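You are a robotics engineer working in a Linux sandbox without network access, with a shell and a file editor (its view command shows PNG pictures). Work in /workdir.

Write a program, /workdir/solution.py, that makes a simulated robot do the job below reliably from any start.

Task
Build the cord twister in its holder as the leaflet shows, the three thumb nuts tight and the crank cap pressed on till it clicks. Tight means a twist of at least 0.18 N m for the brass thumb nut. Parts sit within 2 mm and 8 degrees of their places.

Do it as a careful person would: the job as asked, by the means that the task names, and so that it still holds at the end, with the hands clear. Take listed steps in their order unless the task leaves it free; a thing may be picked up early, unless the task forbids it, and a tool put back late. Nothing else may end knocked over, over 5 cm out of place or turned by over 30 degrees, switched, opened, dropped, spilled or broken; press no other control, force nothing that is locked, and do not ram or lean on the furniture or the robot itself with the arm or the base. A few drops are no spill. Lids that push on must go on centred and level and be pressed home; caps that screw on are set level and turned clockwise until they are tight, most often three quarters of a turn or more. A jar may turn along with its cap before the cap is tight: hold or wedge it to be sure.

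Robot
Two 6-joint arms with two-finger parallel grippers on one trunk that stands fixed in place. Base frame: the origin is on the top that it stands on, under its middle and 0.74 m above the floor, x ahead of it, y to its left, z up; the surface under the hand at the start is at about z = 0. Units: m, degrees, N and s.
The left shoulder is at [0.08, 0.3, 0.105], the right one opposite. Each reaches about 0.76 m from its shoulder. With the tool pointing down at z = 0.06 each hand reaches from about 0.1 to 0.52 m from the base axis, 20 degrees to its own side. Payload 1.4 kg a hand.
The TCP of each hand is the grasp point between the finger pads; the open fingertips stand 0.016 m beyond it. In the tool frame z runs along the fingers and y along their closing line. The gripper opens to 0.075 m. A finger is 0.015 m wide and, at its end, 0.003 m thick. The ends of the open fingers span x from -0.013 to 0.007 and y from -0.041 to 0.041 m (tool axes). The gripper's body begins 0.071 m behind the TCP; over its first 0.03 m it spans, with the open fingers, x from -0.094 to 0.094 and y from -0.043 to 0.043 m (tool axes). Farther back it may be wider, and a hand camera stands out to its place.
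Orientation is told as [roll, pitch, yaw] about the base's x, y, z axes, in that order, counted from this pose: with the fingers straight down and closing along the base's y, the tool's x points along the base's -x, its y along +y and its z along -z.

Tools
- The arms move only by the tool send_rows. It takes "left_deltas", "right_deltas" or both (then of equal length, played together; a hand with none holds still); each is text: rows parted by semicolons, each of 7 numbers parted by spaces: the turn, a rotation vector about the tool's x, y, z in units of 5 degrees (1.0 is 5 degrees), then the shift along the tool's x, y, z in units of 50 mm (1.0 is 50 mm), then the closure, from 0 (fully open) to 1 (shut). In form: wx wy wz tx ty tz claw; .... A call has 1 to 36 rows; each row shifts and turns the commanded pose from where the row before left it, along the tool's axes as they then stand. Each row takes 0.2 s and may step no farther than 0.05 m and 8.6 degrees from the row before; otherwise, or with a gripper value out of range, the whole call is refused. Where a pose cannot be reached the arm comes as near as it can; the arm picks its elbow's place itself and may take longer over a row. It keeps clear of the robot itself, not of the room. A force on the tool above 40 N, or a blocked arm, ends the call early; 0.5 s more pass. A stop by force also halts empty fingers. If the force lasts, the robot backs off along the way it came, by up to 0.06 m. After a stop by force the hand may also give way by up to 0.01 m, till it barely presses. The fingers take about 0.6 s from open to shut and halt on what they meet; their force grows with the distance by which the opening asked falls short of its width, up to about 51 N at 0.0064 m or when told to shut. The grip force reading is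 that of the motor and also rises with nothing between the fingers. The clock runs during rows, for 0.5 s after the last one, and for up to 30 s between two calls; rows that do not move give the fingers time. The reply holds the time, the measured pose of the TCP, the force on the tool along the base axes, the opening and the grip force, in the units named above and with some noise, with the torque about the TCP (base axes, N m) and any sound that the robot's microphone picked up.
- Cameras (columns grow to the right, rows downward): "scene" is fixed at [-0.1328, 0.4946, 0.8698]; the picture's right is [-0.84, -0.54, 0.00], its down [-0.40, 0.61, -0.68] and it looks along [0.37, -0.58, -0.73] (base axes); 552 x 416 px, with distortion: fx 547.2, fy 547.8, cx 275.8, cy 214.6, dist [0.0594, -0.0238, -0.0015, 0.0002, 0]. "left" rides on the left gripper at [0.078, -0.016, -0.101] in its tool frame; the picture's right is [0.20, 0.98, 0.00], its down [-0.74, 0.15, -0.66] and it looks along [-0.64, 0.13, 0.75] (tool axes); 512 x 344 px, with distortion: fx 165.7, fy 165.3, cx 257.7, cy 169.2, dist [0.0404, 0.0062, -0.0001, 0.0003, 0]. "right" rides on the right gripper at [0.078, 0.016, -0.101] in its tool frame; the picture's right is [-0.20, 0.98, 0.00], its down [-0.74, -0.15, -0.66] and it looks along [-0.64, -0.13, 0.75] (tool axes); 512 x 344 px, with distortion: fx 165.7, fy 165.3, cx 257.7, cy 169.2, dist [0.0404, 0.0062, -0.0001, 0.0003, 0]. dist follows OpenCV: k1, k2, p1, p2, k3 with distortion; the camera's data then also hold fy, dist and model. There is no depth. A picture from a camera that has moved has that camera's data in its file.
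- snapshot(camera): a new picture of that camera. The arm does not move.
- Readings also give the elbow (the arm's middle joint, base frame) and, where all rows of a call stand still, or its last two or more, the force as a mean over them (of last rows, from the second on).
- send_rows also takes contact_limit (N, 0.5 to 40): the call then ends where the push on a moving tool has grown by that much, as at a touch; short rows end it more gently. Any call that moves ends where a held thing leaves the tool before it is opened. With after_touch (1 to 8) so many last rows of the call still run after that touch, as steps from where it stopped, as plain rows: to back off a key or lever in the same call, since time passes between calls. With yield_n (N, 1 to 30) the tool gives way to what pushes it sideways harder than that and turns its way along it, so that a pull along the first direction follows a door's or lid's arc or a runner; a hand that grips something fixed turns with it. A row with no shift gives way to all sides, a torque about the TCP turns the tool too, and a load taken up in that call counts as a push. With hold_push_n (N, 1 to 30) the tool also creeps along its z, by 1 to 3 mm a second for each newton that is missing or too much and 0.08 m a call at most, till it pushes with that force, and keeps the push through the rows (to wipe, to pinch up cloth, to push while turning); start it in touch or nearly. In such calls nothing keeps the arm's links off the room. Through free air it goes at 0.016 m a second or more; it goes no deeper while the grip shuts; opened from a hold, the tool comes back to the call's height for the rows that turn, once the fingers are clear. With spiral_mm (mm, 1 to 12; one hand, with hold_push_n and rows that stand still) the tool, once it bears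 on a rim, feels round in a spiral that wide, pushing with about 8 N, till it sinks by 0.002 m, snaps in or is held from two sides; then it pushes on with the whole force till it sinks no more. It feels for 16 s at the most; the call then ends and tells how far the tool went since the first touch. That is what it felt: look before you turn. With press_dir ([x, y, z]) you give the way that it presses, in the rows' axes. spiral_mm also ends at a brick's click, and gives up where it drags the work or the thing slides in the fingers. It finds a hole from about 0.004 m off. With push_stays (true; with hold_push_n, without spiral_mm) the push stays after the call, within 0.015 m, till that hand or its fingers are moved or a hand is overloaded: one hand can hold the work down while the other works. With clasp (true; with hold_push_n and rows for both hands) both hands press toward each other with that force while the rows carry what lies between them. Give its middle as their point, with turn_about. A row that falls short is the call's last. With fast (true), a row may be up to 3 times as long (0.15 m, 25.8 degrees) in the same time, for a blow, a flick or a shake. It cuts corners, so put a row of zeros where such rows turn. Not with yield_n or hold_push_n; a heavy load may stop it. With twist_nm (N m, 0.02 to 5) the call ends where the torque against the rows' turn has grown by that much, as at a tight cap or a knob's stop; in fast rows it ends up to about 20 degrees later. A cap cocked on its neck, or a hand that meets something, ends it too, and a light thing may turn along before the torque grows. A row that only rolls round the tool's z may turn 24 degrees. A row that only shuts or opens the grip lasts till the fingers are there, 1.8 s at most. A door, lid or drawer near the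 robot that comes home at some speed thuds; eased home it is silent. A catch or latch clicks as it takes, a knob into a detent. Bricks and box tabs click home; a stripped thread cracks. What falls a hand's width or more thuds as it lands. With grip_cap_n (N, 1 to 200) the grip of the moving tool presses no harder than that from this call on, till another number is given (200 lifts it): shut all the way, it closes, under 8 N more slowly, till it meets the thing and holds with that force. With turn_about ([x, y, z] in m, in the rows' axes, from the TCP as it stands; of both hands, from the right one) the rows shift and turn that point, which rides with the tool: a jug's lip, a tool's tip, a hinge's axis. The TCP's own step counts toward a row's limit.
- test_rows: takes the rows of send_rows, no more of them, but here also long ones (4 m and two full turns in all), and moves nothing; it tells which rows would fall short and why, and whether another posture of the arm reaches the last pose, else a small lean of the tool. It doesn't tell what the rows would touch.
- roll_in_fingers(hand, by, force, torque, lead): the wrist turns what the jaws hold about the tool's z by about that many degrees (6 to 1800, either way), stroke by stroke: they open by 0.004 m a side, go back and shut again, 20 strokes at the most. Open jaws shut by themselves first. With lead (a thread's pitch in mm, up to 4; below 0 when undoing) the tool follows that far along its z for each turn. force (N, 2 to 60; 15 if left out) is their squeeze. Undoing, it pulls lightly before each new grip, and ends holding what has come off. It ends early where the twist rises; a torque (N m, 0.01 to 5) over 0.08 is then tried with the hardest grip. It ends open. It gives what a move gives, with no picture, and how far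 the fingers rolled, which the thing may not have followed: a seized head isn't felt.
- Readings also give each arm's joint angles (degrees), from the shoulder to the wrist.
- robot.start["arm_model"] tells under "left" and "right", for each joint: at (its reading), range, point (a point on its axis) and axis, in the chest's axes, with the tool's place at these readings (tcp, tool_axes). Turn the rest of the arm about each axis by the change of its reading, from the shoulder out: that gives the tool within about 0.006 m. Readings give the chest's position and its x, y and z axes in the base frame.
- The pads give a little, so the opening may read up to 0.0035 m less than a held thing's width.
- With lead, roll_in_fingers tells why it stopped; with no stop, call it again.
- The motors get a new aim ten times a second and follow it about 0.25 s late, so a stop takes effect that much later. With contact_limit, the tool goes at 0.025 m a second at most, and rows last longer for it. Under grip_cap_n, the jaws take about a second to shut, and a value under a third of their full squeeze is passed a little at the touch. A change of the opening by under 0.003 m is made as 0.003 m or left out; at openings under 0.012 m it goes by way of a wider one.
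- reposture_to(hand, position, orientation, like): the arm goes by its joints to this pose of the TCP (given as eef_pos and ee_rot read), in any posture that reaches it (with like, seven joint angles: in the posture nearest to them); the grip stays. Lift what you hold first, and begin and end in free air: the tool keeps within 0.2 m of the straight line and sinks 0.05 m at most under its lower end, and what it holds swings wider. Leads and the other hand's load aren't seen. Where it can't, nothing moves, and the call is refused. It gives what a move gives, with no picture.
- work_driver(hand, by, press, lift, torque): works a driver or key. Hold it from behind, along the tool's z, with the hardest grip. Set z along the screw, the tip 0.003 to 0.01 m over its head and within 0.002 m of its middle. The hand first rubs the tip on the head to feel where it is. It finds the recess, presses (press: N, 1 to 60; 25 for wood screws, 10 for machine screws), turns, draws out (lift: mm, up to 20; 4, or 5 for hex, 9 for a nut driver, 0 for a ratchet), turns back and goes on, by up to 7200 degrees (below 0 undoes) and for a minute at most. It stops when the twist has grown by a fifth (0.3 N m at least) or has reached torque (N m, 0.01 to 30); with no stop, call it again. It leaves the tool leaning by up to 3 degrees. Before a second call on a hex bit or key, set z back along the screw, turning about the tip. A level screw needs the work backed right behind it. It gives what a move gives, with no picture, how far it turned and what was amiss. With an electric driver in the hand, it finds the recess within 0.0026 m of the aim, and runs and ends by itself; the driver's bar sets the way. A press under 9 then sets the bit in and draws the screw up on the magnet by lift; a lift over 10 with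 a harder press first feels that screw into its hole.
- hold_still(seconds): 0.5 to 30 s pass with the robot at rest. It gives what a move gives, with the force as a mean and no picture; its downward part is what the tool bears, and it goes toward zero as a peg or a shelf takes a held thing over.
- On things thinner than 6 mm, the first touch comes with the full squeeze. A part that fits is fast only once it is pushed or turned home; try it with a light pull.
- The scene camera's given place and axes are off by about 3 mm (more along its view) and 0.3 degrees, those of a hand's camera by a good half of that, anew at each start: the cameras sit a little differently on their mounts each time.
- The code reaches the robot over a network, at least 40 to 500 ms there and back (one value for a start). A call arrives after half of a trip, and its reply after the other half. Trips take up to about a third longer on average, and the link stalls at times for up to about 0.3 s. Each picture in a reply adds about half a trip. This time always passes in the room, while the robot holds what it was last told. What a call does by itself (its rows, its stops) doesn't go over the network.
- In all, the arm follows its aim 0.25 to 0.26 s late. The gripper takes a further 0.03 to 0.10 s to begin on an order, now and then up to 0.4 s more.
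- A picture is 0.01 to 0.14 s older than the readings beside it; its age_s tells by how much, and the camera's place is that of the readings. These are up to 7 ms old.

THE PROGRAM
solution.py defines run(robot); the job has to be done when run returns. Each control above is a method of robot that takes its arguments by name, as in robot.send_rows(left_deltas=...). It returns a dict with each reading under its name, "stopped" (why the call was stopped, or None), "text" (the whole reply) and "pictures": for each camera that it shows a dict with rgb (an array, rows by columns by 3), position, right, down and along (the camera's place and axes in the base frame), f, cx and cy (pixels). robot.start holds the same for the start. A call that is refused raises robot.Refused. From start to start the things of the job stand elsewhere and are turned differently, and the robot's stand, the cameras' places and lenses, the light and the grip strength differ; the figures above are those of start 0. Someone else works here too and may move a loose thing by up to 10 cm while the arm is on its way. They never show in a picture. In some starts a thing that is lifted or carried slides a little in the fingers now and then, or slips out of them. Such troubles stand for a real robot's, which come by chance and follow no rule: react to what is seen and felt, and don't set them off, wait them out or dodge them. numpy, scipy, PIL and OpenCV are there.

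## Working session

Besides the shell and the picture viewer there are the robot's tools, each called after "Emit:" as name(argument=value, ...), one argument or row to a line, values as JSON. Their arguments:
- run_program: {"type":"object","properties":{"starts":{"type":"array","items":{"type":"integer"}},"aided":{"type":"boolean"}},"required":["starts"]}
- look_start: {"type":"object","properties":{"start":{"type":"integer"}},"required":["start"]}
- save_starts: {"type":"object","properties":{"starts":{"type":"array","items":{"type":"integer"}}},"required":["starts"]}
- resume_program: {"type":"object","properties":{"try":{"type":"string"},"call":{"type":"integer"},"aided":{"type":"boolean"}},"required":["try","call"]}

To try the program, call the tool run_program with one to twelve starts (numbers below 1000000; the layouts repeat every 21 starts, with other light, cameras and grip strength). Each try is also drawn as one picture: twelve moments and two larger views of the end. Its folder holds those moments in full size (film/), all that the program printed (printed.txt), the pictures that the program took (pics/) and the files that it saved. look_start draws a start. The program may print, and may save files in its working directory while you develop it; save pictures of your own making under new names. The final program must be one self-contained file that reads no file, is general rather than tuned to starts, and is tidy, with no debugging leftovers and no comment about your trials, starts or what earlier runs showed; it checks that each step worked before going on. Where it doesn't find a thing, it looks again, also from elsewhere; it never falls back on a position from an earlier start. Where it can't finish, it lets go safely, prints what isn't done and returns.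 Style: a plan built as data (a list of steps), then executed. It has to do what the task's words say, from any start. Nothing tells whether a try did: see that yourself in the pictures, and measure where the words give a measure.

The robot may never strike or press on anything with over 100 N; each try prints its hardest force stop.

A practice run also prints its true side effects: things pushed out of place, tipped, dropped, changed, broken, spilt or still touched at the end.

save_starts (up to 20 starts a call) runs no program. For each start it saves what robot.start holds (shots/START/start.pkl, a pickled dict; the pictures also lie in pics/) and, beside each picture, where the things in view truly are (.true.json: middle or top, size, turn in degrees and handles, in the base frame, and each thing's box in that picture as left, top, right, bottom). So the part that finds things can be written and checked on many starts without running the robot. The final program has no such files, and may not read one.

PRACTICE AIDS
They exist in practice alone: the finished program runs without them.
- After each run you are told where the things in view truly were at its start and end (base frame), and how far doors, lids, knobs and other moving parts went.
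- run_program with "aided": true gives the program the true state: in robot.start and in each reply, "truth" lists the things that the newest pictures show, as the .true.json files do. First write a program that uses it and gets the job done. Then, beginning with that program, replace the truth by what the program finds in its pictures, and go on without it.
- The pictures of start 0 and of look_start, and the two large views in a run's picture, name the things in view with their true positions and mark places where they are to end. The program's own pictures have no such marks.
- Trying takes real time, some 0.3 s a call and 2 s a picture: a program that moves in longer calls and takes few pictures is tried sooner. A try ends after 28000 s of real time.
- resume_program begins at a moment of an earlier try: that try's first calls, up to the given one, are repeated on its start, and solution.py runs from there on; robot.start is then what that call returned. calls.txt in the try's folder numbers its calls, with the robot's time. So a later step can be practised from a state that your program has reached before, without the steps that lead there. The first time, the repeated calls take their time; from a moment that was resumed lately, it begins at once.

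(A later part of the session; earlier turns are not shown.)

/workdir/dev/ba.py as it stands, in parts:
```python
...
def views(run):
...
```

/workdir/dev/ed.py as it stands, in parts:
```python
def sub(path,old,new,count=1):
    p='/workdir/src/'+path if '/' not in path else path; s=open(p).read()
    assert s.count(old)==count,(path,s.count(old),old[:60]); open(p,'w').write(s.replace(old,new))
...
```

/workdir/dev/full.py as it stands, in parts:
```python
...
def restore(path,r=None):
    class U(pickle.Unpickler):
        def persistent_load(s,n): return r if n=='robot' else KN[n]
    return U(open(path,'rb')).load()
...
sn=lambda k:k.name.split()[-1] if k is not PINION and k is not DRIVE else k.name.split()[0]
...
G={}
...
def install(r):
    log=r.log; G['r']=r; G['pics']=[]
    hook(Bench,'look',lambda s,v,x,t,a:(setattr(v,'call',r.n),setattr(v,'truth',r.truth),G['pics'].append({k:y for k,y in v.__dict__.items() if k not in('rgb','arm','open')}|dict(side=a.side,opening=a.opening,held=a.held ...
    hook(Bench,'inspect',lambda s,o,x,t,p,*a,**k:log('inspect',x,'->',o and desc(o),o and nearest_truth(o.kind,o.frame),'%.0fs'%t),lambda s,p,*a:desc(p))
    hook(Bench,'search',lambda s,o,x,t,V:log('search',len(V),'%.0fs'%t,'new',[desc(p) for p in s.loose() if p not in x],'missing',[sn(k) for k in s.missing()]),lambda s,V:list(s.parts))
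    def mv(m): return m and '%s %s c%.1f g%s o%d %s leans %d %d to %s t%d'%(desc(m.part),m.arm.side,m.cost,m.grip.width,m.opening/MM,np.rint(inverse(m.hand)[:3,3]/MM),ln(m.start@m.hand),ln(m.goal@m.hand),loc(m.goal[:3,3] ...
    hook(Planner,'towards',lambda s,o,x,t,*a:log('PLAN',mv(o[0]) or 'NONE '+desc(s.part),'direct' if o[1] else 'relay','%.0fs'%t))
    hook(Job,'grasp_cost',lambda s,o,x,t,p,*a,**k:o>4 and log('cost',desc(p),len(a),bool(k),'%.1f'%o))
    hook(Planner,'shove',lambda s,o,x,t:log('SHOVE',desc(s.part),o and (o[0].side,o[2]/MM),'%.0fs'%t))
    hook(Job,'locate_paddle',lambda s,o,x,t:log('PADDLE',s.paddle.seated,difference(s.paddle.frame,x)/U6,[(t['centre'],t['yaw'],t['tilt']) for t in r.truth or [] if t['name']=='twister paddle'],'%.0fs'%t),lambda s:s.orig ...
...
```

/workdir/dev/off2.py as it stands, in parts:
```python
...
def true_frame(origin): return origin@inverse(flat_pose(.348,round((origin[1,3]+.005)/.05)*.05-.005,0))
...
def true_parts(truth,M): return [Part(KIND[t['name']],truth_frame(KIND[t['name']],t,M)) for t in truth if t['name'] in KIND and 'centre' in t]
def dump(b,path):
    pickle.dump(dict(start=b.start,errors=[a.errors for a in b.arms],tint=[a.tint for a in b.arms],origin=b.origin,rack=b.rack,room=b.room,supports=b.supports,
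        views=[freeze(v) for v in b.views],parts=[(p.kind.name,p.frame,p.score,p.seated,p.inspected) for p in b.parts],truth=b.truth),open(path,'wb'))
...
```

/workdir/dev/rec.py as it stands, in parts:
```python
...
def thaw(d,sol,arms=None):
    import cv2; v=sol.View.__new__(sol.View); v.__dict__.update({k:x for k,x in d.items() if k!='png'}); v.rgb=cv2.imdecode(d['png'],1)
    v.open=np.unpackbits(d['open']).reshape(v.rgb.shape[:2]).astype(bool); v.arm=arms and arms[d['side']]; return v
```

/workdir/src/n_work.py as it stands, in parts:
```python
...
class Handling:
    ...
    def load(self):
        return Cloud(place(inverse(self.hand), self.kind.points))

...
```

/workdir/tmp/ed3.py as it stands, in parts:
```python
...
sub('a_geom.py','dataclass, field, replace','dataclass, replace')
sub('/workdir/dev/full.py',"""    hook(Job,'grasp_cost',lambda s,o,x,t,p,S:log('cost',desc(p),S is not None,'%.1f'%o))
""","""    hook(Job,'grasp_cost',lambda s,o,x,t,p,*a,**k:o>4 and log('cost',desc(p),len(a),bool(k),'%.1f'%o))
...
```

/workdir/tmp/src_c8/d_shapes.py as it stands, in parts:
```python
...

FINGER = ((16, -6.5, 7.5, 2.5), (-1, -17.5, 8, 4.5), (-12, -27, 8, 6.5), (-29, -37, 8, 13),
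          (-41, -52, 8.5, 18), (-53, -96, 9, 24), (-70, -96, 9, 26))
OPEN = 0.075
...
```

```bash
cd /workdir; cat src/i_see.py; cat dev/off2.py
```

```text
# ---------------------------------------------------------------- seeing the parts

def ramp(value, zero, one):
    return np.clip((value - zero) / (one - zero), 0, 1)


def likeness(rgb, white):
    """How much colours look like each of the parts' colours, from 0 to 1."""
    red, green, blue = np.moveaxis(rgb / white.astype(np.float32) + 0.03, -1, 0)
    warm, yellow = np.log(red / green), np.log(green / blue)
    tan, lime = yellow + warm, yellow - warm
    return np.stack([ramp(yellow, 0.45, 0.7) * ramp(lime, 0.2, 0.35) * ramp(green, 0.08, 0.16),
                     ramp(green + 0.5 * tan.clip(0), 0.82, 0.22) * ramp(tan, 0.75, 0.45) * ramp(lime, 0.25, 0.15),
                     ramp(tan, 0.05, 0.11) * ramp(tan, 0.42, 0.3) * ramp(green, 0.3, 0.45) * ramp(lime, -0.04, 0.01),
                     ramp(warm, 0.55, 0.8), ramp(warm, -0.05, -0.13),
                     ramp(warm, 0.24, 0.38) * ramp(warm, 0.7, 0.55) * ramp(lime, 0.2, 0.08) * ramp(green, 0.75, 0.5),
                     ramp(tan, 0.15, 0.35) * ramp(lime, 0, 0.06), 0 * green], -1)


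def edge_favour(view, sides):
    """Prefers edges that have the model's colours on the right sides."""
    rows, (left_colour, right_colour) = np.arange(len(sides)), sides.T

    def favour(left, right):
        change = likeness(left, view.white) - likeness(right, view.white)
        seen = np.maximum(change[rows, :, left_colour], -change[rows, :, right_colour])
        result = 0.15 + 0.85 * ramp(seen, 0.05, 0.5)
        result[((sides == STEEL) | (sides < 0)).all(1)] = 0.9
        result[(left_colour == right_colour) & (left_colour != STEEL)] = 0.6
        darker = ramp(right.sum(-1) / (left.sum(-1) + 1), 0.95, 0.7)
        return np.where(right_colour[:, None] == HOLE, darker, result)
    return favour


def teeth_equations(kind, frame, view, points, tangents, outward):
    """Like edge_equations for a gear's rim, which lies where its colour is used up on average."""
    sight, radial = points - place(inverse(frame), view.eye), unit(points * (1, 1, 0))
    normals = unit(np.cross(sight, tangents)) * outward[:, None]
    smear = np.ptp(kind.lead.z) * np.abs(dot(sight, np.cross(UP, radial))) / (np.abs(sight[:, 2]) + 1e-6)
    inset = (2.4 * np.clip(1 - smear / 4.5, 0.2, 1) - 1.5) * dot(radial, normals)
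    pixels = view.project(place(frame, points[:, None] + normals[:, None] * np.arange(-4, 4.1, 0.8)[:, None] * MM))
    rgb = sample(view.rgb, pixels)
    like, faded = likeness(rgb, view.white)[..., kind.lead.colour], 0.4 * norm(sight) / MM / view.focal[0]
    if kind.lead.colour == RED:
        warm = np.log((rgb[..., 0] + 4) / (rgb[..., 1] + 4))
        like, faded = ramp(warm, warm[:, -2:].mean(1, keepdims=True).clip(None, 0.4), max(np.median(warm[:, :2]), 0.6)), 1.7 * faded
    misses = (like.mean(1) - 0.5) * 8.8 + inset + faded
    support = view.shows(pixels).all(1) * np.clip(like[:, :2].mean(1) - like[:, -2:].mean(1), 0.05, 1)
    weight = np.sqrt(support) / 0.9
    return normals @ frame[:3, :3].T / MM * weight[:, None], misses * weight, support / (1 + (misses / 3) ** 2)


def part_equations(kind, frame, view, solids, tolerance):
    """Edge equations of a part in a view, the points they hold for, and how much edge was found and sought."""
    local, tangents, sides = kind.outline(place(inverse(frame), view.eye))
    points, outward = place(frame, local), (sides[:, 0] >= 0) * 1.0 - (sides[:, 1] >= 0)
    toothed = (norm(local[:, :2]) > (kind.lead.radius - 2) * MM) & (kind.lead.teeth > 0)
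    seen = view.shows(view.project(points)) & (view.local(points)[:, 2] > 0.02) & in_sight(view.blocks(solids), view.eye, points, 1.5 * MM)
    plain, toothed = np.flatnonzero(seen & ~toothed), np.flatnonzero(seen & toothed & (outward != 0))
    found = [edge_equations(view, points[plain], tangents[plain] @ frame[:3, :3].T, tolerance, edge_favour(view, sides[plain]))]
    if len(toothed):
        found.append(teeth_equations(kind, frame, view, local[toothed], tangents[toothed], outward[toothed]))
    (rows, misses, support), used = joined(found), np.r_[plain, toothed]
    outward[toothed] = 1
    weight = np.where(sides[used, 0] == sides[used, 1], 0.4, 1.0) * np.where((sides[used, 1] == HOLE) & (not kind.round), 1.5, 1)
    swell = outward[used] * norm(rows) * view.local(points[used])[:, 2] / view.focal[0]
    found = support @ weight ** 2 + 0.25 * (~seen).sum(), weight @ weight + (~seen).sum()
    return np.c_[rows, swell] * weight[:, None], misses * weight, points[used], np.array(found)


def spread(shift, angle):
    return np.diag(np.r_[np.broadcast_to(shift, 3) * MM, np.broadcast_to(angle, 3) * DEG] ** 2)


def fit_edges(kind, frame, views, solids, tolerances, doubt=spread(8, 25)):
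    """Moves a part until its edges lie on those in the views.

    Gives its frame, the share of its edges that were found, and the covariance of its heart's pose. Blur makes
    outlines swell or shrink a little, and several views never quite agree, so both are fitted too.
    """
    start = heart = frame @ pose(position=kind.heart)
    hold = np.diag(np.r_[np.full(7, 0.6 if kind.lead.teeth else 0.3), np.full(3 * len(views), 0.6 * MM if len(views) > 1 else 1e-6)] ** -2)
    hold[:6, :6] = np.linalg.inv(doubt)
    shifts = np.zeros((len(views), 3))
    for tolerance in tolerances:
        firm, push, found = hold.copy(), hold @ np.r_[difference(start, heart), 0, -shifts.ravel()], np.array([0, 1e-9])
        for k, view in enumerate(views):
            seen_at = shifted(heart, shifts[k]) @ pose(position=-kind.heart)
            rows, misses, points, share = part_equations(kind, seen_at, view, solids, tolerance)
            own = np.kron(np.eye(len(views))[k], rows[:, :3])
            rows = np.c_[rows[:, :3], np.cross(points - heart[:3, 3], rows[:, :3]), rows[:, 3], own]
            firm, push, found = firm + rows.T @ rows, push + rows.T @ misses, found + share
        step = np.linalg.solve(firm, push)
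        heart, shifts = nudged(heart, step[:6]), shifts + step[7:].reshape(-1, 3)
    return heart @ pose(position=-kind.heart), found[0] / found[1], np.linalg.inv(firm)[:6, :6]


def register(view, paddle, parts, solids):
    """Corrects where a view was taken from by the edges of the paddle and of the parts on it."""
    told, hold = view.pose, np.linalg.inv(2 * view.arm.doubt(view.q))
    for tolerance in (2.5, 1.6, 1, 0.6, 0.5):
        equations = [paddle_equations(view, paddle, view.blocks(solids), tolerance)]
        for part in parts:
            rows, misses, points, _ = part_equations(part.kind, part.frame, view, solids, tolerance)
            equations.append((np.c_[-rows[:, :3], np.cross(rows[:, :3], points - view.eye)], misses))
        rows, misses = joined(equations)
        view.pose = nudged(view.pose, np.linalg.solve(hold + rows.T @ rows, hold @ difference(told, view.pose) + rows.T @ misses))


def colour_patch(view, middle, radius, colour, solids):
    """Points across the line of sight, how far each is hidden, and how much it has a colour that the rim has not."""
    steps = np.linspace(-1, 1, 21)
    across = np.stack(np.meshgrid(steps, steps, 0), -1).reshape(-1, 3)
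    points = middle + radius * across @ shortest_turn(UP, middle - view.eye).T
    pixels, cover = view.project(points), first_hits(view.blocks(solids), view.eye, points).min(1)
    seen = view.shows(pixels) & (norm(across) < 1.05) & (cover > 1 - radius / norm(middle - view.eye))
    like, rim = likeness(sample(view.rgb, pixels[seen]), view.white)[:, colour], norm(across[seen]) > 0.85
    if rim.sum() > 8:
        floor = np.median(like[rim])
        like = ramp((like - floor) / max(np.percentile(like, 92) - floor, 0.3), 0.2, 0.6)
    return points[seen], cover[seen], like


def colour_overlap(kind, frames, views, solids):
    """For each frame, how well the part would cover just the patch of its colour in the views."""
    pieces, both, either = carried(kind.bulk, frames), np.zeros(len(frames)), 1e-9
    for view in views:
        points, cover, like = colour_patch(view, place(frames, kind.heart).mean(0), kind.girth, kind.lead.colour, solids)
        hits = first_hits(pieces, view.eye, points).reshape(len(points), *pieces.shape[:2])
        met, own = hits.min(2) < cover[:, None] + 0.015, kind.colours[hits.argmin(2)] == kind.lead.colour
        both, either = both + like @ (met & own), either + (met & own).sum(0) + like @ ~met
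    return both / either


def nearest_views(views, point, solids, count):
    """The closest views that show a point."""
    showing = [view for view in views if view.local(point)[2] > 0.03 and view.shows(view.project(point), 8)
               and in_sight(view.blocks(solids), view.eye, point[None], 4 * MM)[0]]
    return sorted(showing, key=lambda view: norm(view.eye - point))[:count]


def colour_votes(views, points, colours, solids, reach=0.4):
    """For each point, how much the views that show it agree that a patch of each colour is there."""
    total, count = np.zeros((len(points), len(colours))), np.zeros(len(points))
    for view in views:
        like = likeness(cv2.GaussianBlur(view.rgb.astype(np.float32), (0, 0), 0.8), view.white)
        like[..., CREAM] = cv2.erode(like[..., CREAM], np.ones((3, 3), np.uint8))
        for colour in (BLACK, CREAM, BROWN):
            like[..., colour] = cv2.morphologyEx(like[..., colour], cv2.MORPH_TOPHAT, np.ones((41, 41), np.uint8))
        coarse = np.stack(np.meshgrid(*(np.arange(0, size + 5, 5) for size in view.size)), -1)
        free = first_hits(view.blocks(solids), view.eye, view.eye + view.rays(coarse).reshape(-1, 3)).min(1).clip(0, 1)
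        near = np.flatnonzero((norm(points - view.eye) < reach) & (view.local(points)[:, 2] > 0.03))
        pixels, distance = view.project(points[near]), norm(points[near] - view.eye)
        weight = view.shows(pixels) * (distance < sample(free.reshape(coarse.shape[:2]), pixels / 5)) * np.minimum(1, 0.25 / distance) ** 3
        total[near] += weight[:, None] * sample(cv2.GaussianBlur(like, (0, 0), 1.5)[..., colours], pixels).reshape(len(near), len(colours))
        count[near] += weight
    return total / (count[:, None] + 1)


def colour_middle(point, colour, radius, views, solids):
    """Draws a point to the middle of the patches of a colour around it."""
    for _ in range(3):
        firm, push = 0.05 * np.eye(3), np.zeros(3)
        for view in views:
            points, _, like = colour_patch(view, point, radius, colour, solids)
            weight, sight = (len(points) / 350) ** 4 * min(1, like.sum() / 60), unit(point - view.eye)
            firm += weight * (np.eye(3) - np.outer(sight, sight))
            push += weight * like @ (points - point) / (like.sum() + 1e-6)
        point = point + np.linalg.solve(firm, push)
    return point


def tilt_of(frame):
    return angle_between(frame[:3, 2], UP)


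def postures(kind):
    """Ways in which a kind of part may lie about, in families that differ only by their heading."""
    tilts = [axis_turn(1, tilt * DEG) for tilt in kind.rests + kind.leans]
    tilts += [axis_turn(0, roll * DEG) for roll in (90, -90) if kind is CRANK]
    count = 25 if kind in (CRANK, PINION, COVER) else 12
    return [spins(1 if kind.round and abs(tilt[2, 2]) > 0.999 else count)[:, :3, :3] @ tilt for tilt in tilts]


def at_rest(kind, frame, solids):
    """The nearest frame in which a part would lie freely on the flat thing under it."""
    heart, axis = place(frame, kind.heart), frame[:3, 2]
    tilt = min(np.radians(kind.rests), key=lambda rest: abs(rest - tilt_of(frame)))
    rotation = shortest_turn(axis, math.cos(tilt) * UP + math.sin(tilt) * unit(axis * (1, 1, 0) + 1e-9 * EX)) @ frame[:3, :3]
    rested = pose(rotation, heart - rotation @ kind.heart)
    lowest = place(rested, kind.points)[:, 2].min()
    above = heart * (1, 1, 0) + max(heart[2] + 10 * MM, 20 * MM) * UP
    return shifted(rested, (above[2] - min(first_hits(solids, above, above[None] - UP).min(), above[2]) - lowest) * UP)


def appraised(kind, frame, views, solids, tolerances, doubt=spread(8, 25)):
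    """A loose part fitted to the views, with a score for its edges, its colours and its resting on something."""
    frame, edges, _ = fit_edges(kind, frame, views, solids, tolerances, doubt)
    gaps = signed_distance(solids, place(frame, kind.points)).min(1)
    gap = gaps.min()
    if kind in (BUSH, PINION, DRIVE) and tilt_of(frame) < 15 * DEG:
        gap = min(abs(gap), abs(gaps[kind.points[:, 2] >= kind.stem].min()))
    overlap = colour_overlap(kind, frame[None], views, solids)[0]
    return Part(kind, frame, (edges + overlap) / 2 * (0.4 + 0.6 * ramp(abs(gap), 9 * MM, MM)))


def recognise(kind, point, views, solids, tries=4):
    """The best fit of a kind of part to the patch of its colour at a point."""
    fits = [Part(kind, pose(position=point - kind.heart), 0)]
    if len(views) < 2:
        return fits[0]
    if kind is COVER:
        rested = at_rest(kind, pose(position=point), solids)
        point = place(fit_edges(kind, rested, views, solids, (8, 6, 4, 2.5), spread((20, 20, 2), 2))[0], kind.heart)
    else:
        point = colour_middle(point, kind.lead.colour, kind.girth, views, solids)
    guesses = []
    for turns in postures(kind):
        frames = pose(turns, point - turns @ kind.heart)
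        rough = colour_overlap(kind, frames, views[:4], solids)
        guesses += [(rough[k], frames[k]) for k in np.argsort(-rough)[:None if kind.size > 0.025 else 1] if rough[k] > 0.2]
    guesses.sort(key=lambda guess: -guess[0])
    if kind.size > 0.025:
        quick = [(rough, *fit_edges(kind, frame, views[:3], solids, (3, 1.5), spread(2, 10))) for rough, frame in guesses]
        guesses = sorted(((rough / 4 + edges, frame) for rough, frame, edges, _ in quick), key=lambda guess: -guess[0])
    for _, frame in guesses[:tries]:
        fits.append(appraised(kind, frame, views, solids, (2.5, 2, 1.5, 1, 0.6)))
        rested = at_rest(kind, fits[-1].frame, solids)
        if angle_between(rested[:3, 2], fits[-1].frame[:3, 2]) < 20 * DEG:
            fits.append(appraised(kind, rested, views, solids, (2, 1.5, 1, 0.6), spread((3, 3, 0.05), (0.05, 0.05, 10))))
            fits[-1].score += 0.02
    return max(fits, key=lambda fit: fit.score)


def open_end(frame, views, solids):
    """Above zero if the views show the cap's hole at the lower end of its frame, below zero if at the upper."""
    total = 0
    for height, outward in ((0, -1), (CAP.height, 1)):
        middle = place(frame, height * UP)
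        for view in views:
            facing = outward * frame[:3, 2] @ unit(view.eye - middle)
            rings = [view.project(place(frame, circle(radius * MM, 16, height * UP)[0])) for radius in (0.6, 1.6, 5.3)]
            if facing > 0.45 and view.shows(rings[2]).all() and in_sight(view.blocks(solids), view.eye, middle[None], MM)[0]:
                inner, rim = np.mean(sample(view.rgb, np.array(rings[:2]))), np.median(sample(view.rgb, rings[2]))
                total -= outward * facing * np.clip(math.log((rim + 5) / (inner + 5)) - 0.15, -0.15, 0.3) * min(1, 0.15 / norm(view.eye - middle)) ** 2
    return total


def identify(colour, point, views, solids):
    """The part of a colour that best explains what the views show at a point."""
    views = nearest_views(views, point, solids, 6)
    part = max((recognise(kind, point, views, solids) for kind in KINDS if kind.lead.colour == colour), key=lambda part: part.score)
    if part.kind is CAP and open_end(part.frame, views, solids) < 0:
        part.frame = part.frame @ pose(TOOL_DOWN, CAP.height * UP)
    return part


def colour_leads(views, points, colours, solids, most=12):
    """The points at which the views agree best on each colour: (vote, colour, point), best first."""
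    leads = []
    for colour, votes in zip(colours, colour_votes(views, points, colours, solids).T):
        radius = min(kind.girth for kind in KINDS if kind.lead.colour == colour)
        for _ in range(most):
            vote, point = votes.max(), points[votes.argmax()]
            if vote < 0.08:
                break
            peak = norm(points - point) < radius
            for _ in range(4):
                point = np.average(points, 0, (norm(points - point) < radius) * ramp(votes, 0.6 * vote, vote) + 1e-12)
            leads.append((vote, colour, point))
            votes[peak | (norm((points - point) * (1, 1, 0.5)) < radius + 5 * MM)] = 0
    return sorted(leads, key=lambda lead: -lead[0])


def lying_places(frame, solids, supports):
    """A grid of the points at which the heart of a loose part may be."""
    grid = place(frame, level_grid((-0.29, 0.3), (-0.37, 0.355), 4 * MM)).reshape(-1, 3)
    layers = (grid + height * MM * UP for height in range(6, 125, 6))
    near = (layer[signed_distance(supports, layer).min(1) < 31 * MM] for layer in layers)
    return np.concatenate([layer[signed_distance(solids, layer).min(1) > 3 * MM] for layer in near])


def tooth_phase(kind, frame, views, solids):
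    """The angle of one of a gear's teeth in its frame, and how clearly the teeth were seen."""
    gear, angles = kind.lead, np.arange(0, 2 * math.pi, 2 * math.pi / kind.lead.teeth / 12)
    total = 0
    for view in views:
        for inset in (1.0, 1.8, 2.6):
            points = place(frame, (heading(angles) * (gear.radius - inset) + gear.z[1] * UP) * MM)
            pixels = view.project(points)
            seen = (view.shows(pixels) & in_sight(np.r_[view.blocks(solids), kind.solids(frame)], view.eye, points, MM)).reshape(-1, 12).all(1)
            red, green, blue = np.log(sample(view.rgb, pixels) + 8).T
            waves = ((red - green if gear.colour == RED else 2 * blue - red) * np.exp(1j * gear.teeth * angles)).reshape(-1, 12).sum(1)
            total += (waves / (np.abs(waves) + 0.1))[seen].sum()
    return np.angle(total) / gear.teeth, abs(total) / (3 * gear.teeth * len(views))
"offline benches from saved surveys"
import sys,os,glob;sys.path.insert(0,'/workdir/dev')
import ld;sol=ld.load_src();from sol import *
from rec import *
np.set_printoptions(precision=2,suppress=True,linewidth=200)
U6=np.array([MM]*3+[DEG]*3)
NAMES=('brass bush','pinion spindle','spacer','drive gear','gear cover','twister crank','brass thumb nut','crank cap'); KIND=dict(zip(NAMES,(BUSH,PINION,SPACER,DRIVE,COVER,CRANK,NUT,CAP)))
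def zoom(v,k,box=None,gamma=1):
    x0,y0,x1,y1=box or (0,0,*v.size)
    M=np.array([[k,0,-k*x0],[0,k,-k*y0]],float); im=cv2.warpAffine(v.rgb[...,::-1],M,(int((x1-x0)*k),int((y1-y0)*k)),flags=cv2.INTER_CUBIC)
    if gamma!=1: im=(255*(im/255.)**gamma).astype(np.uint8)
    def dots(P,c=(0,255,0),r=0):
        for p in (v.project(P)-[x0,y0])*k: cv2.circle(im,(int(round(p[0])),int(round(p[1]))),r or int(im.shape[0]>300),c,-1)
    return im,dots
def around(v,p,size,out=300,gamma=1):
    c=v.project(p); h=size/2*v.focal[0]/v.local(p)[2]
    return zoom(v,(out+.01)/(2*h),(c[0]-h,c[1]-h,c[0]+h,c[1]+h),gamma)
def sheet(ims,n,path='/workdir/tmp/a.png'):
    ims=list(ims); ims+=[0*ims[0]]*(-len(ims)%n); cv2.imwrite(path,np.vstack([np.hstack(ims[i:i+n]) for i in range(0,len(ims),n)]))
def draw(v,kind,F,size=None,out=200,gamma=.7,more=()):
    im,d=around(v,place(F,kind.middle),size or 2.6*kind.size+.006,out,gamma); P,T,s=kind.outline(place(inverse(F),v.eye)); d(place(F,P))
    for k,G in more: d(place(G,k.outline(place(inverse(G),v.eye))[0]),(0,0,255))
    return im
def true_frame(origin): return origin@inverse(flat_pose(.348,round((origin[1,3]+.005)/.05)*.05-.005,0))
def truth_frame(kind,t,M):
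    R=axis_turn(2,np.radians(t['yaw']))@axis_turn(0,np.radians(t['tilt'])); P=kind.points; c=(P.min(0)+P.max(0))/2
    F=M@pose(R,np.array(t['centre'])-R@c)
    return F@flat_pose(0,0,90*DEG) if kind is COVER else F
def true_parts(truth,M): return [Part(KIND[t['name']],truth_frame(KIND[t['name']],t,M)) for t in truth if t['name'] in KIND and 'centre' in t]
def dump(b,path):
    pickle.dump(dict(start=b.start,errors=[a.errors for a in b.arms],tint=[a.tint for a in b.arms],origin=b.origin,rack=b.rack,room=b.room,supports=b.supports,
        views=[freeze(v) for v in b.views],parts=[(p.kind.name,p.frame,p.score,p.seated,p.inspected) for p in b.parts],truth=b.truth),open(path,'wb'))
def undump(path,robot=None,views=True):
    D=pickle.load(open(path,'rb'))
    class R: start=D['start']
    b=Bench(R); A={a.side:a for a in b.arms}; b.start=D['start']; K={k.name:k for k in KINDS+(PADDLE,)}
    for a,e,t in zip(b.arms,D['errors'],D['tint']): a.errors=e; a.tint=t; a.q=PARKED[a.side]; a.command=a.told_pose(a.q)
    b.origin,b.rack,b.room,b.supports,b.truth=(D[k] for k in('origin','rack','room','supports','truth')); b.views=[thaw(d,sol,A) for d in D['views']] if views else []
    b.parts=[Part(K[n],*r) for n,*r in D['parts']]; b.paddle=b.parts[0]; b.M=true_frame(b.origin); return b
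def convert(run):
    D=pickle.load(open('/workdir/runs/'+run+'/data.pkl','rb'))
    class R: start=D['start']
    b=Bench(R); A={a.side:a for a in b.arms}; V=[thaw(d,sol,A) for d in D['views']]; b.start={k:v for k,v in D['start'].items() if k!='pictures'}
    for v in V: v.pose=v.arm.camera(v.q); v.arm_solids=np.zeros((0,16)); v.__dict__.pop('white',None)
    b.views=V[:24]; b.find_origin(); b.views=V
    for v in V[24:]: v.pose=v.arm.camera(v.q)
    b.anchor(Survey(b.arms,b.views),(2,1.5,1,.7,.6,.5,.4)); b.find_boards()
    b.truth=list({(t['name'],tuple(np.round(np.array(t['centre'])/.003))):t for v in V for t in getattr(v,'truth',None) or [] if 'centre' in t}.values())
    dump(b,'/workdir/tmp/bench_%s.pkl'%run.split('start')[1])
```

```bash
cd /workdir; cat dev/rec.py dev/ld.py dev/ed.py dev/show.py; cat dev/fake.py; ls runs/041_start32 runs/042_start42; ls tmp/bench*
```

```text
"""Dev recorder: wraps the robot, logs calls to out.txt, keeps truth."""
import sys,pickle,time,traceback,copy,numpy as np
sys.path.insert(0,'/workdir/dev')
class Rec:
    def __init__(s,robot):
        s.r=robot; s.start=robot.start; s.Refused=robot.Refused; s.f=open('out.txt','w',buffering=1); s.n=0; s.truth=robot.start.get('truth'); s.t=0; s.calls=[]
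    def log(s,*a): print('%4d %6.1f'%(s.n,s.t),*a,file=s.f)
    def __getattr__(s,name):
        def call(**kw):
            r=getattr(s.r,name)(**kw); s.n+=1; s.t=r.get('t',s.t)
            if r.get('truth'): s.truth=r['truth']
            ex=[l for l in r['text'].split('\n') if not l.startswith(('t:','left_','right_','chest','right joints','left joints','taken'))]
            if ex or r['stopped']: s.log('   !',name,{k:v for k,v in kw.items() if 'deltas' not in k},r['stopped'],ex)
            s.calls.append((s.n,name,kw,{k:v for k,v in r.items() if k not in('pictures','truth')}))
            return r
        return call
def freeze(v):
    d={k:x for k,x in v.__dict__.items() if k not in('arm','rgb','open')}; d['side']=v.arm.side if v.arm else None
    import cv2; d['png']=cv2.imencode('.png',v.rgb)[1]; d['open']=np.packbits(v.open); return d
def thaw(d,sol,arms=None):
    import cv2; v=sol.View.__new__(sol.View); v.__dict__.update({k:x for k,x in d.items() if k!='png'}); v.rgb=cv2.imdecode(d['png'],1)
    v.open=np.unpackbits(d['open']).reshape(v.rgb.shape[:2]).astype(bool); v.arm=arms and arms[d['side']]; return v
import glob,os
def load_src(upto="z"):
    ns={'__name__':'sol'}
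    import sys,types
    m=types.ModuleType('sol'); sys.modules['sol']=m
    for f in sorted(glob.glob('/workdir/src/*.py')):
        if os.path.basename(f)[0]<=upto: exec(compile(open(f).read(),f,'exec'),m.__dict__)
    return m
def sub(path,old,new,count=1):
    p='/workdir/src/'+path if '/' not in path else path; s=open(p).read()
    assert s.count(old)==count,(path,s.count(old),old[:60]); open(p,'w').write(s.replace(old,new))
def span(f,a,b,new):
    p='/workdir/src/'+f if '/' not in f else f; s=open(p).read(); i=s.index(a); j=s.index(b,i) if b else len(s); open(p,'w').write(s[:i]+new+s[j:])
import re,sys
t=open(sys.argv[1]+'/out.txt').read()
t=re.sub(r'\n(?! *\d+ +\d+\.\d )',' ',t); t=re.sub(r' +',' ',t).replace('[ ','[').replace(' ]',']').replace('np.float64','')
for l in t.split('\n'): print(l.strip()[:int(sys.argv[2])])
"dry runs without physics or pictures: python dev/fake.py BENCH[,BENCH..] seed drop_prob [v]"
import sys;sys.path.insert(0,'/workdir/dev')
from full import *
import types
class Fake:
    class Refused(Exception): pass
    def __init__(s,b,seed,drop,verbose):
        s.start=b.start; s.rng=np.random.default_rng(seed); s.drop=drop; s.t=0; s.n=0; s.v=verbose; s.b=b; s.notes=[]
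        s.true=[Part(PADDLE,b.origin.copy())]+true_parts(b.truth,b.M); s.fixed=b.room+b.supports; s.home=b.origin.copy()
        s.S={a.side:dict(a=a,cmd=a.told_pose(PARKED[a.side]),op=.075,held=None,cap=200,fuse=None) for a in b.arms}
    def log(s,*a):
        if s.v or a[0] in('TROUBLE','HIT','DROP','FAILED','SHOVE'): print('%4d %5.0f'%(s.n,s.t),*a,flush=True)
    def solids(s,*wo): return np.array(sum((p.solids for p in s.true if p not in wo and not any(p is x['held'] for x in s.S.values())),s.fixed))
    def near(s,kind,p,r):
        c=[t for t in s.true if t.kind is kind and norm(t.heart-p)<r]; return min(c,key=lambda t:norm(t.heart-p)) if c else None
    def fall(s,p):
        for k in range(300):
            if p.kind is PADDLE: R=axis_turn(2,s.rng.normal(0,.2))@p.frame[:3,:3]
            else: R=axis_turn(2,s.rng.uniform(0,7))@(axis_turn(0,90*DEG*s.rng.choice((0,0,1,-1))) if p.kind is CRANK else axis_turn(1,s.rng.choice(p.kind.rests)*DEG))
            xy=p.heart*(1,1,0)+s.rng.normal(0,.025+k*.0003,3)*(1,1,0); F=pose(R,xy-R@p.kind.heart); S=s.solids(p)
            top=.2-min(first_hits(S,xy+.2*UP,(xy-.8*UP)[None]).min(),.2) if s.rng.random()<.9 else .01*(signed_distance(S,xy+.005*UP).min()<0)
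            F[2,3]+=top-place(F,p.kind.points)[:,2].min(); P=place(F,p.kind.points)
            if signed_distance(S,P).min()>-.5*MM and signed_distance(S,P[P[:,2]<top+MM]).min(1).max()<1.5*MM and xy[0]>.03 and top<.105: p.frame=F; return
    def send_rows(s,fast=False,grip_cap_n=None,**kw):
        (key,text),=kw.items(); side=key[:-7]; X=s.S[side]; a=X['a']; rows=np.array([r.split() for r in text.split(';')],float); s.n+=1; s.t+=.7; stopped=None; extra=''
        assert len(rows)<=36 and np.isfinite(rows).all() and norm(rows[:,:3]).max()*5<(25.8 if fast else 8.6) and norm(rows[:,3:6]).max()<1.001 and 0<=rows[:,6].min()<=rows[:,6].max()<=1
        X['cap']=grip_cap_n or X['cap']; Q=[]
        for v in rows:
            s.t+=.2; c=X['cmd']@pose(turn(v[:3]*ROW_TURN),v[3:6]*ROW_SHIFT); q=a.told_joints(c)
            if not a.slack(q)>-3*DEG: extra='out of reach'; s.log('TROUBLE','reach',q/DEG); break
            X['cmd']=c; tool=a.true_pose(q); want=(1-v[6])*.075
            if X['held']: X['held'].frame=tool@X['rel']
            if X['held'] and want>X['op']:
                p=X['held']; X['held']=None; X['fuse']=None
                for seat in SEATS+(PADDLE_SEAT,):
                    F=min(seat.frames(s.home),key=lambda F:norm(difference(F,p.frame)))
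                    if seat.kind is p.kind and norm((F-realigned(p.kind,F,p.frame))[:3,3]*(1,1,.4))<6*MM: p.frame=shifted(F,-5.5*MM*UP*(X['cap']<60 and p.kind is NUT)); break
                else:
                    if tilt_of(p.frame)>.02 or p.frame[2,3]<.05: p.frame=at_rest(p.kind,p.frame,s.solids(p))
            if not X['held'] and want<X['op'] and want==0:
                line=place(tool,np.array([[x,y,z] for y in np.arange(-X['op']/2,X['op']/2,.0005) for x in(-.005,0,.005) for z in(0,.005,.010,.014)]))
                for p in sorted(s.true,key=lambda p:-(signed_distance(p.solids,line).min(1)<0).sum()):
                    y=place(inverse(tool),line[signed_distance(p.solids,line).min(1)<0])[:,1]
                    if len(y): X.update(held=p,rel=inverse(tool)@p.frame,op=np.ptp(y)-.001,from_=p.heart,fuse=s.rng.uniform(.04,.25) if s.rng.random()<s.drop else None); break
            if not X['held']: X['op']=want
            Q.append(q)
            if X['held'] and X['fuse'] and norm(X['held'].heart-X['from_'])>X['fuse']:
                p=X['held']; X.update(held=None,op=0,fuse=None); s.fall(p); s.log('DROP',desc(p)); stopped='stopped: the held thing left the tool'; break
        if X['held'] and X['held'].kind is CAP and X['held'].frame[2,3]<.123: extra+='\nheard: snap'
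        if Q and len(rows)>1:
            S=s.solids(); room=a.clearance(np.array(Q),S,X['op'])
            if room.min()<-2.5*MM and not(X['held'] and len(rows)<20 and X['held'].heart[2]>.045):
                if X['op']==0 and not X['held']:
                    tip=place(tool,(0,0,.016)); p=min(s.true[1:],key=lambda p:norm(p.heart-tip)); way=unit((tool[:3,3]-a.true_pose(Q[0])[:3,3])*(1,1,0))
                    if norm((tool-a.true_pose(Q[0]))[:2,3])>.008 and norm(p.heart-tip)<.07: p.frame=at_rest(p.kind,shifted(p.frame,((tip-p.heart)@way+(p.kind.lead.span+4)*MM)*way),s.solids(p))
                else: s.log('HIT',side,'%.1f'%(room.min()/MM),len(rows),X['held'] and sn(X['held'].kind),loc(tool[:3,3]))
        c=X['cmd']; eu=Rotation.from_matrix(c[:3,:3]@TOOL_DOWN).as_euler('xyz',degrees=True)
        return {'stopped':stopped,'text':extra,side+'_eef_pos':c[:3,3],side+'_ee_rot':eu,side+'_opening':X['op'],side+'_ft_torque':[0,0,.45 if X['cap']==46 else .06],side+'_finger_force':50}
W={}
def patch():
    def look(arm):
        W['r'].n+=1; v=View.__new__(View); v.arm=arm; v.q=arm.q; v.pose=arm.camera(arm.q); return v
    Arm.look=look; aim0=Arm.aim
    Arm.aim=lambda s,tool,push=(0,0,0),point=(0,0,0),twist=0:(aim0(s,tool,push,point),aim0(s,shifted(tool,np.clip(push,-1.2,0)*MM)))[1]
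    ti=Handling.turn_in; me=Handling.mesh_in
    def mesh(s,seat): s.hover(20,12); s.lower(force=3)
    object.__setattr__(DRIVE_SEAT,'method',mesh)
    def fe(kind,frame,views,solids,tol,doubt=None):
        t=W['r'].near(kind,place(frame,kind.heart),.012); return (t.frame.copy() if t else frame),.8*bool(t),spread(.4,.5)
    sol.fit_edges=fe; sol.register=lambda *a:None; sol.tooth_phase=lambda *a:(0.,1.)
    sol.colour_overlap=lambda kind,F,*a:np.array([.9*bool(W['r'].near(kind,place(F[0],kind.heart),.004))])
    sol.appraised=lambda kind,F,*a:Part(kind,*fe(kind,F,0,0,0)[:2]); sol.find_paddle=lambda *a:(W['r'].true[0].frame.copy(),1)
    def ident(colour,p,views,solids):
        c=[t for t in W['r'].true if t.kind.lead.colour==colour and norm(t.heart-p)<.025]
        if not c or not views: return Part([k for k in KINDS if k.lead.colour==colour][0],pose(position=p),0)
        t=min(c,key=lambda t:norm(t.heart-p)); return Part(t.kind,t.frame.copy(),.8)
    sol.identify=ident
    def search(b,views):
        r=W['r']
        for t in r.true[1:]:
            if t.kind in b.missing() and sum(angle_between(t.heart-v.eye,v.pose[:3,2])<.9 and norm(t.heart-v.eye)<.4 and in_sight(r.solids(t),v.eye,t.heart[None],.002)[0] for v in views)>1: b.admit(Part(t.kind,t.frame.copy(),.8))
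    Bench.search=search
    def mv(m): return m and '%s %s c%.1f g%s o%d to %s t%d'%(desc(m.part),m.arm.side,m.cost,m.grip.width,m.opening/MM,loc(m.goal[:3,3]),tilt_of(m.goal)/DEG)
    def pl(s,o,x,t,*a):
        W['r'].log('PLAN',mv(o[0]) or 'NONE '+desc(s.part),'direct' if o[1] else 'relay','%.0fs'%t); W['r'].notes.append(sn(s.kind)[:2]+('%.0f'%o[0].cost+'r'*(not o[1]) if o[0] else 'X'))
    hook(Planner,'towards',pl)
    hook(Planner,'shove',lambda s,o,x,t:W['r'].log('SHOVE',desc(s.part),o and (o[0].side,o[2]/MM),'%.0fs'%t))
    hook(Handling,'hold_aside',lambda s,o,x,t:W['r'].notes.append('LIFT'+s.arm.side[0]))
    hook(Handling,'screw_down',lambda s,o,x,t,a:W['r'].notes.append('%s%d'%(s.arm.side[0],a/DEG+.5)))
    sol.print=lambda *a:W['r'].log('TROUBLE',*a)
def dry(n,seed=0,drop=0,v=False):
    b=undump('/workdir/tmp/bench_%s.pkl'%n,views=False); b.__class__=Job; b.handling=b.lifted=None; b.pinion_phase=0; G['job']=b; r=W['r']=Fake(b,seed,drop,v); t0=time.process_time()
    for a in b.arms: a.robot=r; a.read=a.command
    b.parts=[b.paddle]+[Part(t.kind,t.frame.copy(),.8) for t in r.true[1:]]; ok=True
    for step in PLAN[2:]:
        r.log('STEP',step.name)
        try: carry_out(b,step)
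        except Exception as e: ok=False; r.log('FAILED',step.name,e if isinstance(e,Unfinished) else traceback.format_exc()[-900:]); save(dict(job=types.SimpleNamespace(),true=r.true),'/workdir/tmp/fake_last.pkl'); b.give_up(); break
    print('==',n,seed,ok,len(r.true)-1,'t%d cpu%d'%(r.t,time.process_time()-t0),*r.notes,flush=True); return b,r
if __name__=='__main__':
    patch()
    for n in sys.argv[1].split(','): dry(n,int(sys.argv[2]),float(sys.argv[3]),len(sys.argv)>4)
runs/041_start32:
calls.pkl
calls.txt
film
film.png
h1008.pkl
h648.pkl
h813.pkl
h975.pkl
last.pkl
out.txt
pics
pics.pkl
printed.txt
s0.pkl
s1.pkl
s2.pkl
s3.pkl
s4.pkl
s5.pkl
s6.pkl
shots.png
solution.py
views.pkl

runs/042_start42:
calls.txt
film
film.png
last.pkl
out.txt
pics
printed.txt
s0.pkl
s1.pkl
solution.py
views.pkl
tmp/bench_10.pkl
tmp/bench_11.pkl
tmp/bench_12.pkl
tmp/bench_13.pkl
tmp/bench_14.pkl
tmp/bench_2.pkl
tmp/bench_3.pkl
tmp/bench_9.pkl
```

```bash
cd /workdir; cp -r src tmp/src_c9; export OMP_NUM_THREADS=1 OPENBLAS_NUM_THREADS=1
python - <<'E'
import sys;sys.path.insert(0,'dev')
from ed import *
sub('d_shapes.py','''FINGER = ((16, -6.5, 7.5, 2.5), (-1, -17.5, 8, 4.5), (-12, -27, 8, 6.5), (-29, -37, 8, 13),
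          (-41, -52, 8.5, 18), (-53, -96, 9, 24), (-70, -96, 9, 26))''','''FINGER = ((16, -6.5, 7.5, 2.5), (7, -12.5, 8, 3.5), (-10, -28, 8, 6.5), (-31, -47, 8, 15),
          (-42, -63, 8.5, 19), (-53, -92, 9, 24), (-70, -96, 9, 26))''')
sub('/workdir/dev/full.py',"G['r']=r; G['pics']=[]","G['r']=r; G['pics']=[]; G['overlap']=[0]")
E
cat > tmp/conv.py <<'E'
import sys;sys.path.insert(0,'/workdir/dev')
from full import *
import json
st=pickle.load(open('/workdir/shots/0/start.pkl','rb'))
for run in sorted(glob.glob('/workdir/runs/041_start*')+glob.glob('/workdir/runs/042_start*')):
    n=int(run.split('start')[1]); b=restore(run+'/s1.pkl')['job']; b.views=[thaw(d,sol,{a.side:a for a in b.arms}) for d in pickle.load(open(run+'/views.pkl','rb'))]
    T=[t for v in b.views for t in getattr(v,'truth',None) or []]
    if os.path.exists(run+'/pics.pkl') and not T: pass
    src='views'
    if not T: T=[t for f in glob.glob('/workdir/shots/%d/pics/*.true.json'%(n%21)) for t in (lambda d:d if isinstance(d,list) else d.get('things',d))(json.load(open(f)))]; src='shots'
    b.truth=list({(t['name'],tuple(np.round(np.array(t['centre'])/.003))):t for t in T if 'centre' in t}.values())
    b.start=pickle.load(open('/workdir/tmp/bench_2.pkl','rb'))['start']
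    P=true_parts(b.truth,true_frame(b.origin)); print(n,n%21,src,len(P),[sn(k) for k in KINDS if sum(p.kind is k for p in P)!=k.count])
    dump(b,'/workdir/tmp/bench_%d.pkl'%n)
E
python tmp/conv.py; grep -n "class Body" -A32 src/a_geom.py src/c_calib.py | head -70
```

```text
25 4 views 16 []
27 6 views 16 []
32 11 views 16 []
33 12 views 16 []
36 15 views 16 []
37 16 views 16 []
38 17 views 16 []
39 18 views 16 []
40 19 views 16 []
41 20 views 16 []
47 5 views 16 []
50 8 views 16 []
42 0 views 16 []
43 1 views 16 []
44 2 views 16 []
45 3 views 16 []
49 7 views 16 []
51 9 views 16 []
52 10 views 16 []
src/c_calib.py:8:class Body:
src/c_calib.py-9-    """Turns an arm's readings into true poses and back.
src/c_calib.py-10-
src/c_calib.py-11-    The errors are joint offsets, a shifted and tilted foot, a shifted camera mount and joints that
src/c_calib.py-12-    bend under gravity. All are fitted from the pictures at each start.
src/c_calib.py-13-    """
src/c_calib.py-14-
src/c_calib.py-15-    SPREAD = np.concatenate([np.array([1, 1.5, 1.5, 4, 3, 4]) * DEG, [15 * MM] * 3, [1.5 * DEG] * 3,
src/c_calib.py-16-                             [2.5 * MM] * 3, [0.06 * DEG] * 3, np.array([0.01, 0.03, 0.08, 0.3, 0.8, 1]) * DEG])
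src/c_calib.py-17-    PLAY = np.array([0.14, 0.03, 0.03, 0.1, 0.1, 0.08]) * DEG
src/c_calib.py-18-
src/c_calib.py-19-    def __init__(self, side, start):
src/c_calib.py-20-        self.side = side
src/c_calib.py-21-        self.sign = 1 if side == "right" else -1
src/c_calib.py-22-        self.foot = np.array([BASE_X, -self.sign * BASE_Y, 0.0])
src/c_calib.py-23-        ranges = np.radians(np.array(start["arm_model"][side]["range"])[[0, 1, 3, 4, 5, 6]])
src/c_calib.py-24-        ranges[4] -= math.pi / 2
src/c_calib.py-25-        self.limits = np.sort(ranges * np.array([self.sign, 1, 1, 1, -self.sign, -self.sign])[:, None])
src/c_calib.py-26-        self.told_mount = pose(turn(CAMERA_TURN[side]), (0.0776, self.sign * 0.016, -0.1012))
src/c_calib.py-27-        self.errors = np.zeros(len(self.SPREAD))
src/c_calib.py-28-
src/c_calib.py-29-    def read_pose(self, reply):
src/c_calib.py-30-        angles = Rotation.from_euler("xyz", reply[self.side + "_ee_rot"], degrees=True)
src/c_calib.py-31-        return pose(angles.as_matrix() @ TOOL_DOWN, reply[self.side + "_eef_pos"])
src/c_calib.py-32-
src/c_calib.py-33-    def told_pose(self, q):
src/c_calib.py-34-        return shifted(chain(q)[0], self.foot)
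src/c_calib.py-35-
src/c_calib.py-36-    def told_joints(self, tool):
src/c_calib.py-37-        return solve_chain(shifted(tool, -self.foot))
src/c_calib.py-38-
src/c_calib.py-39-    def parts(self, q, errors=None):
src/c_calib.py-40-        e = self.errors if errors is None else errors
```

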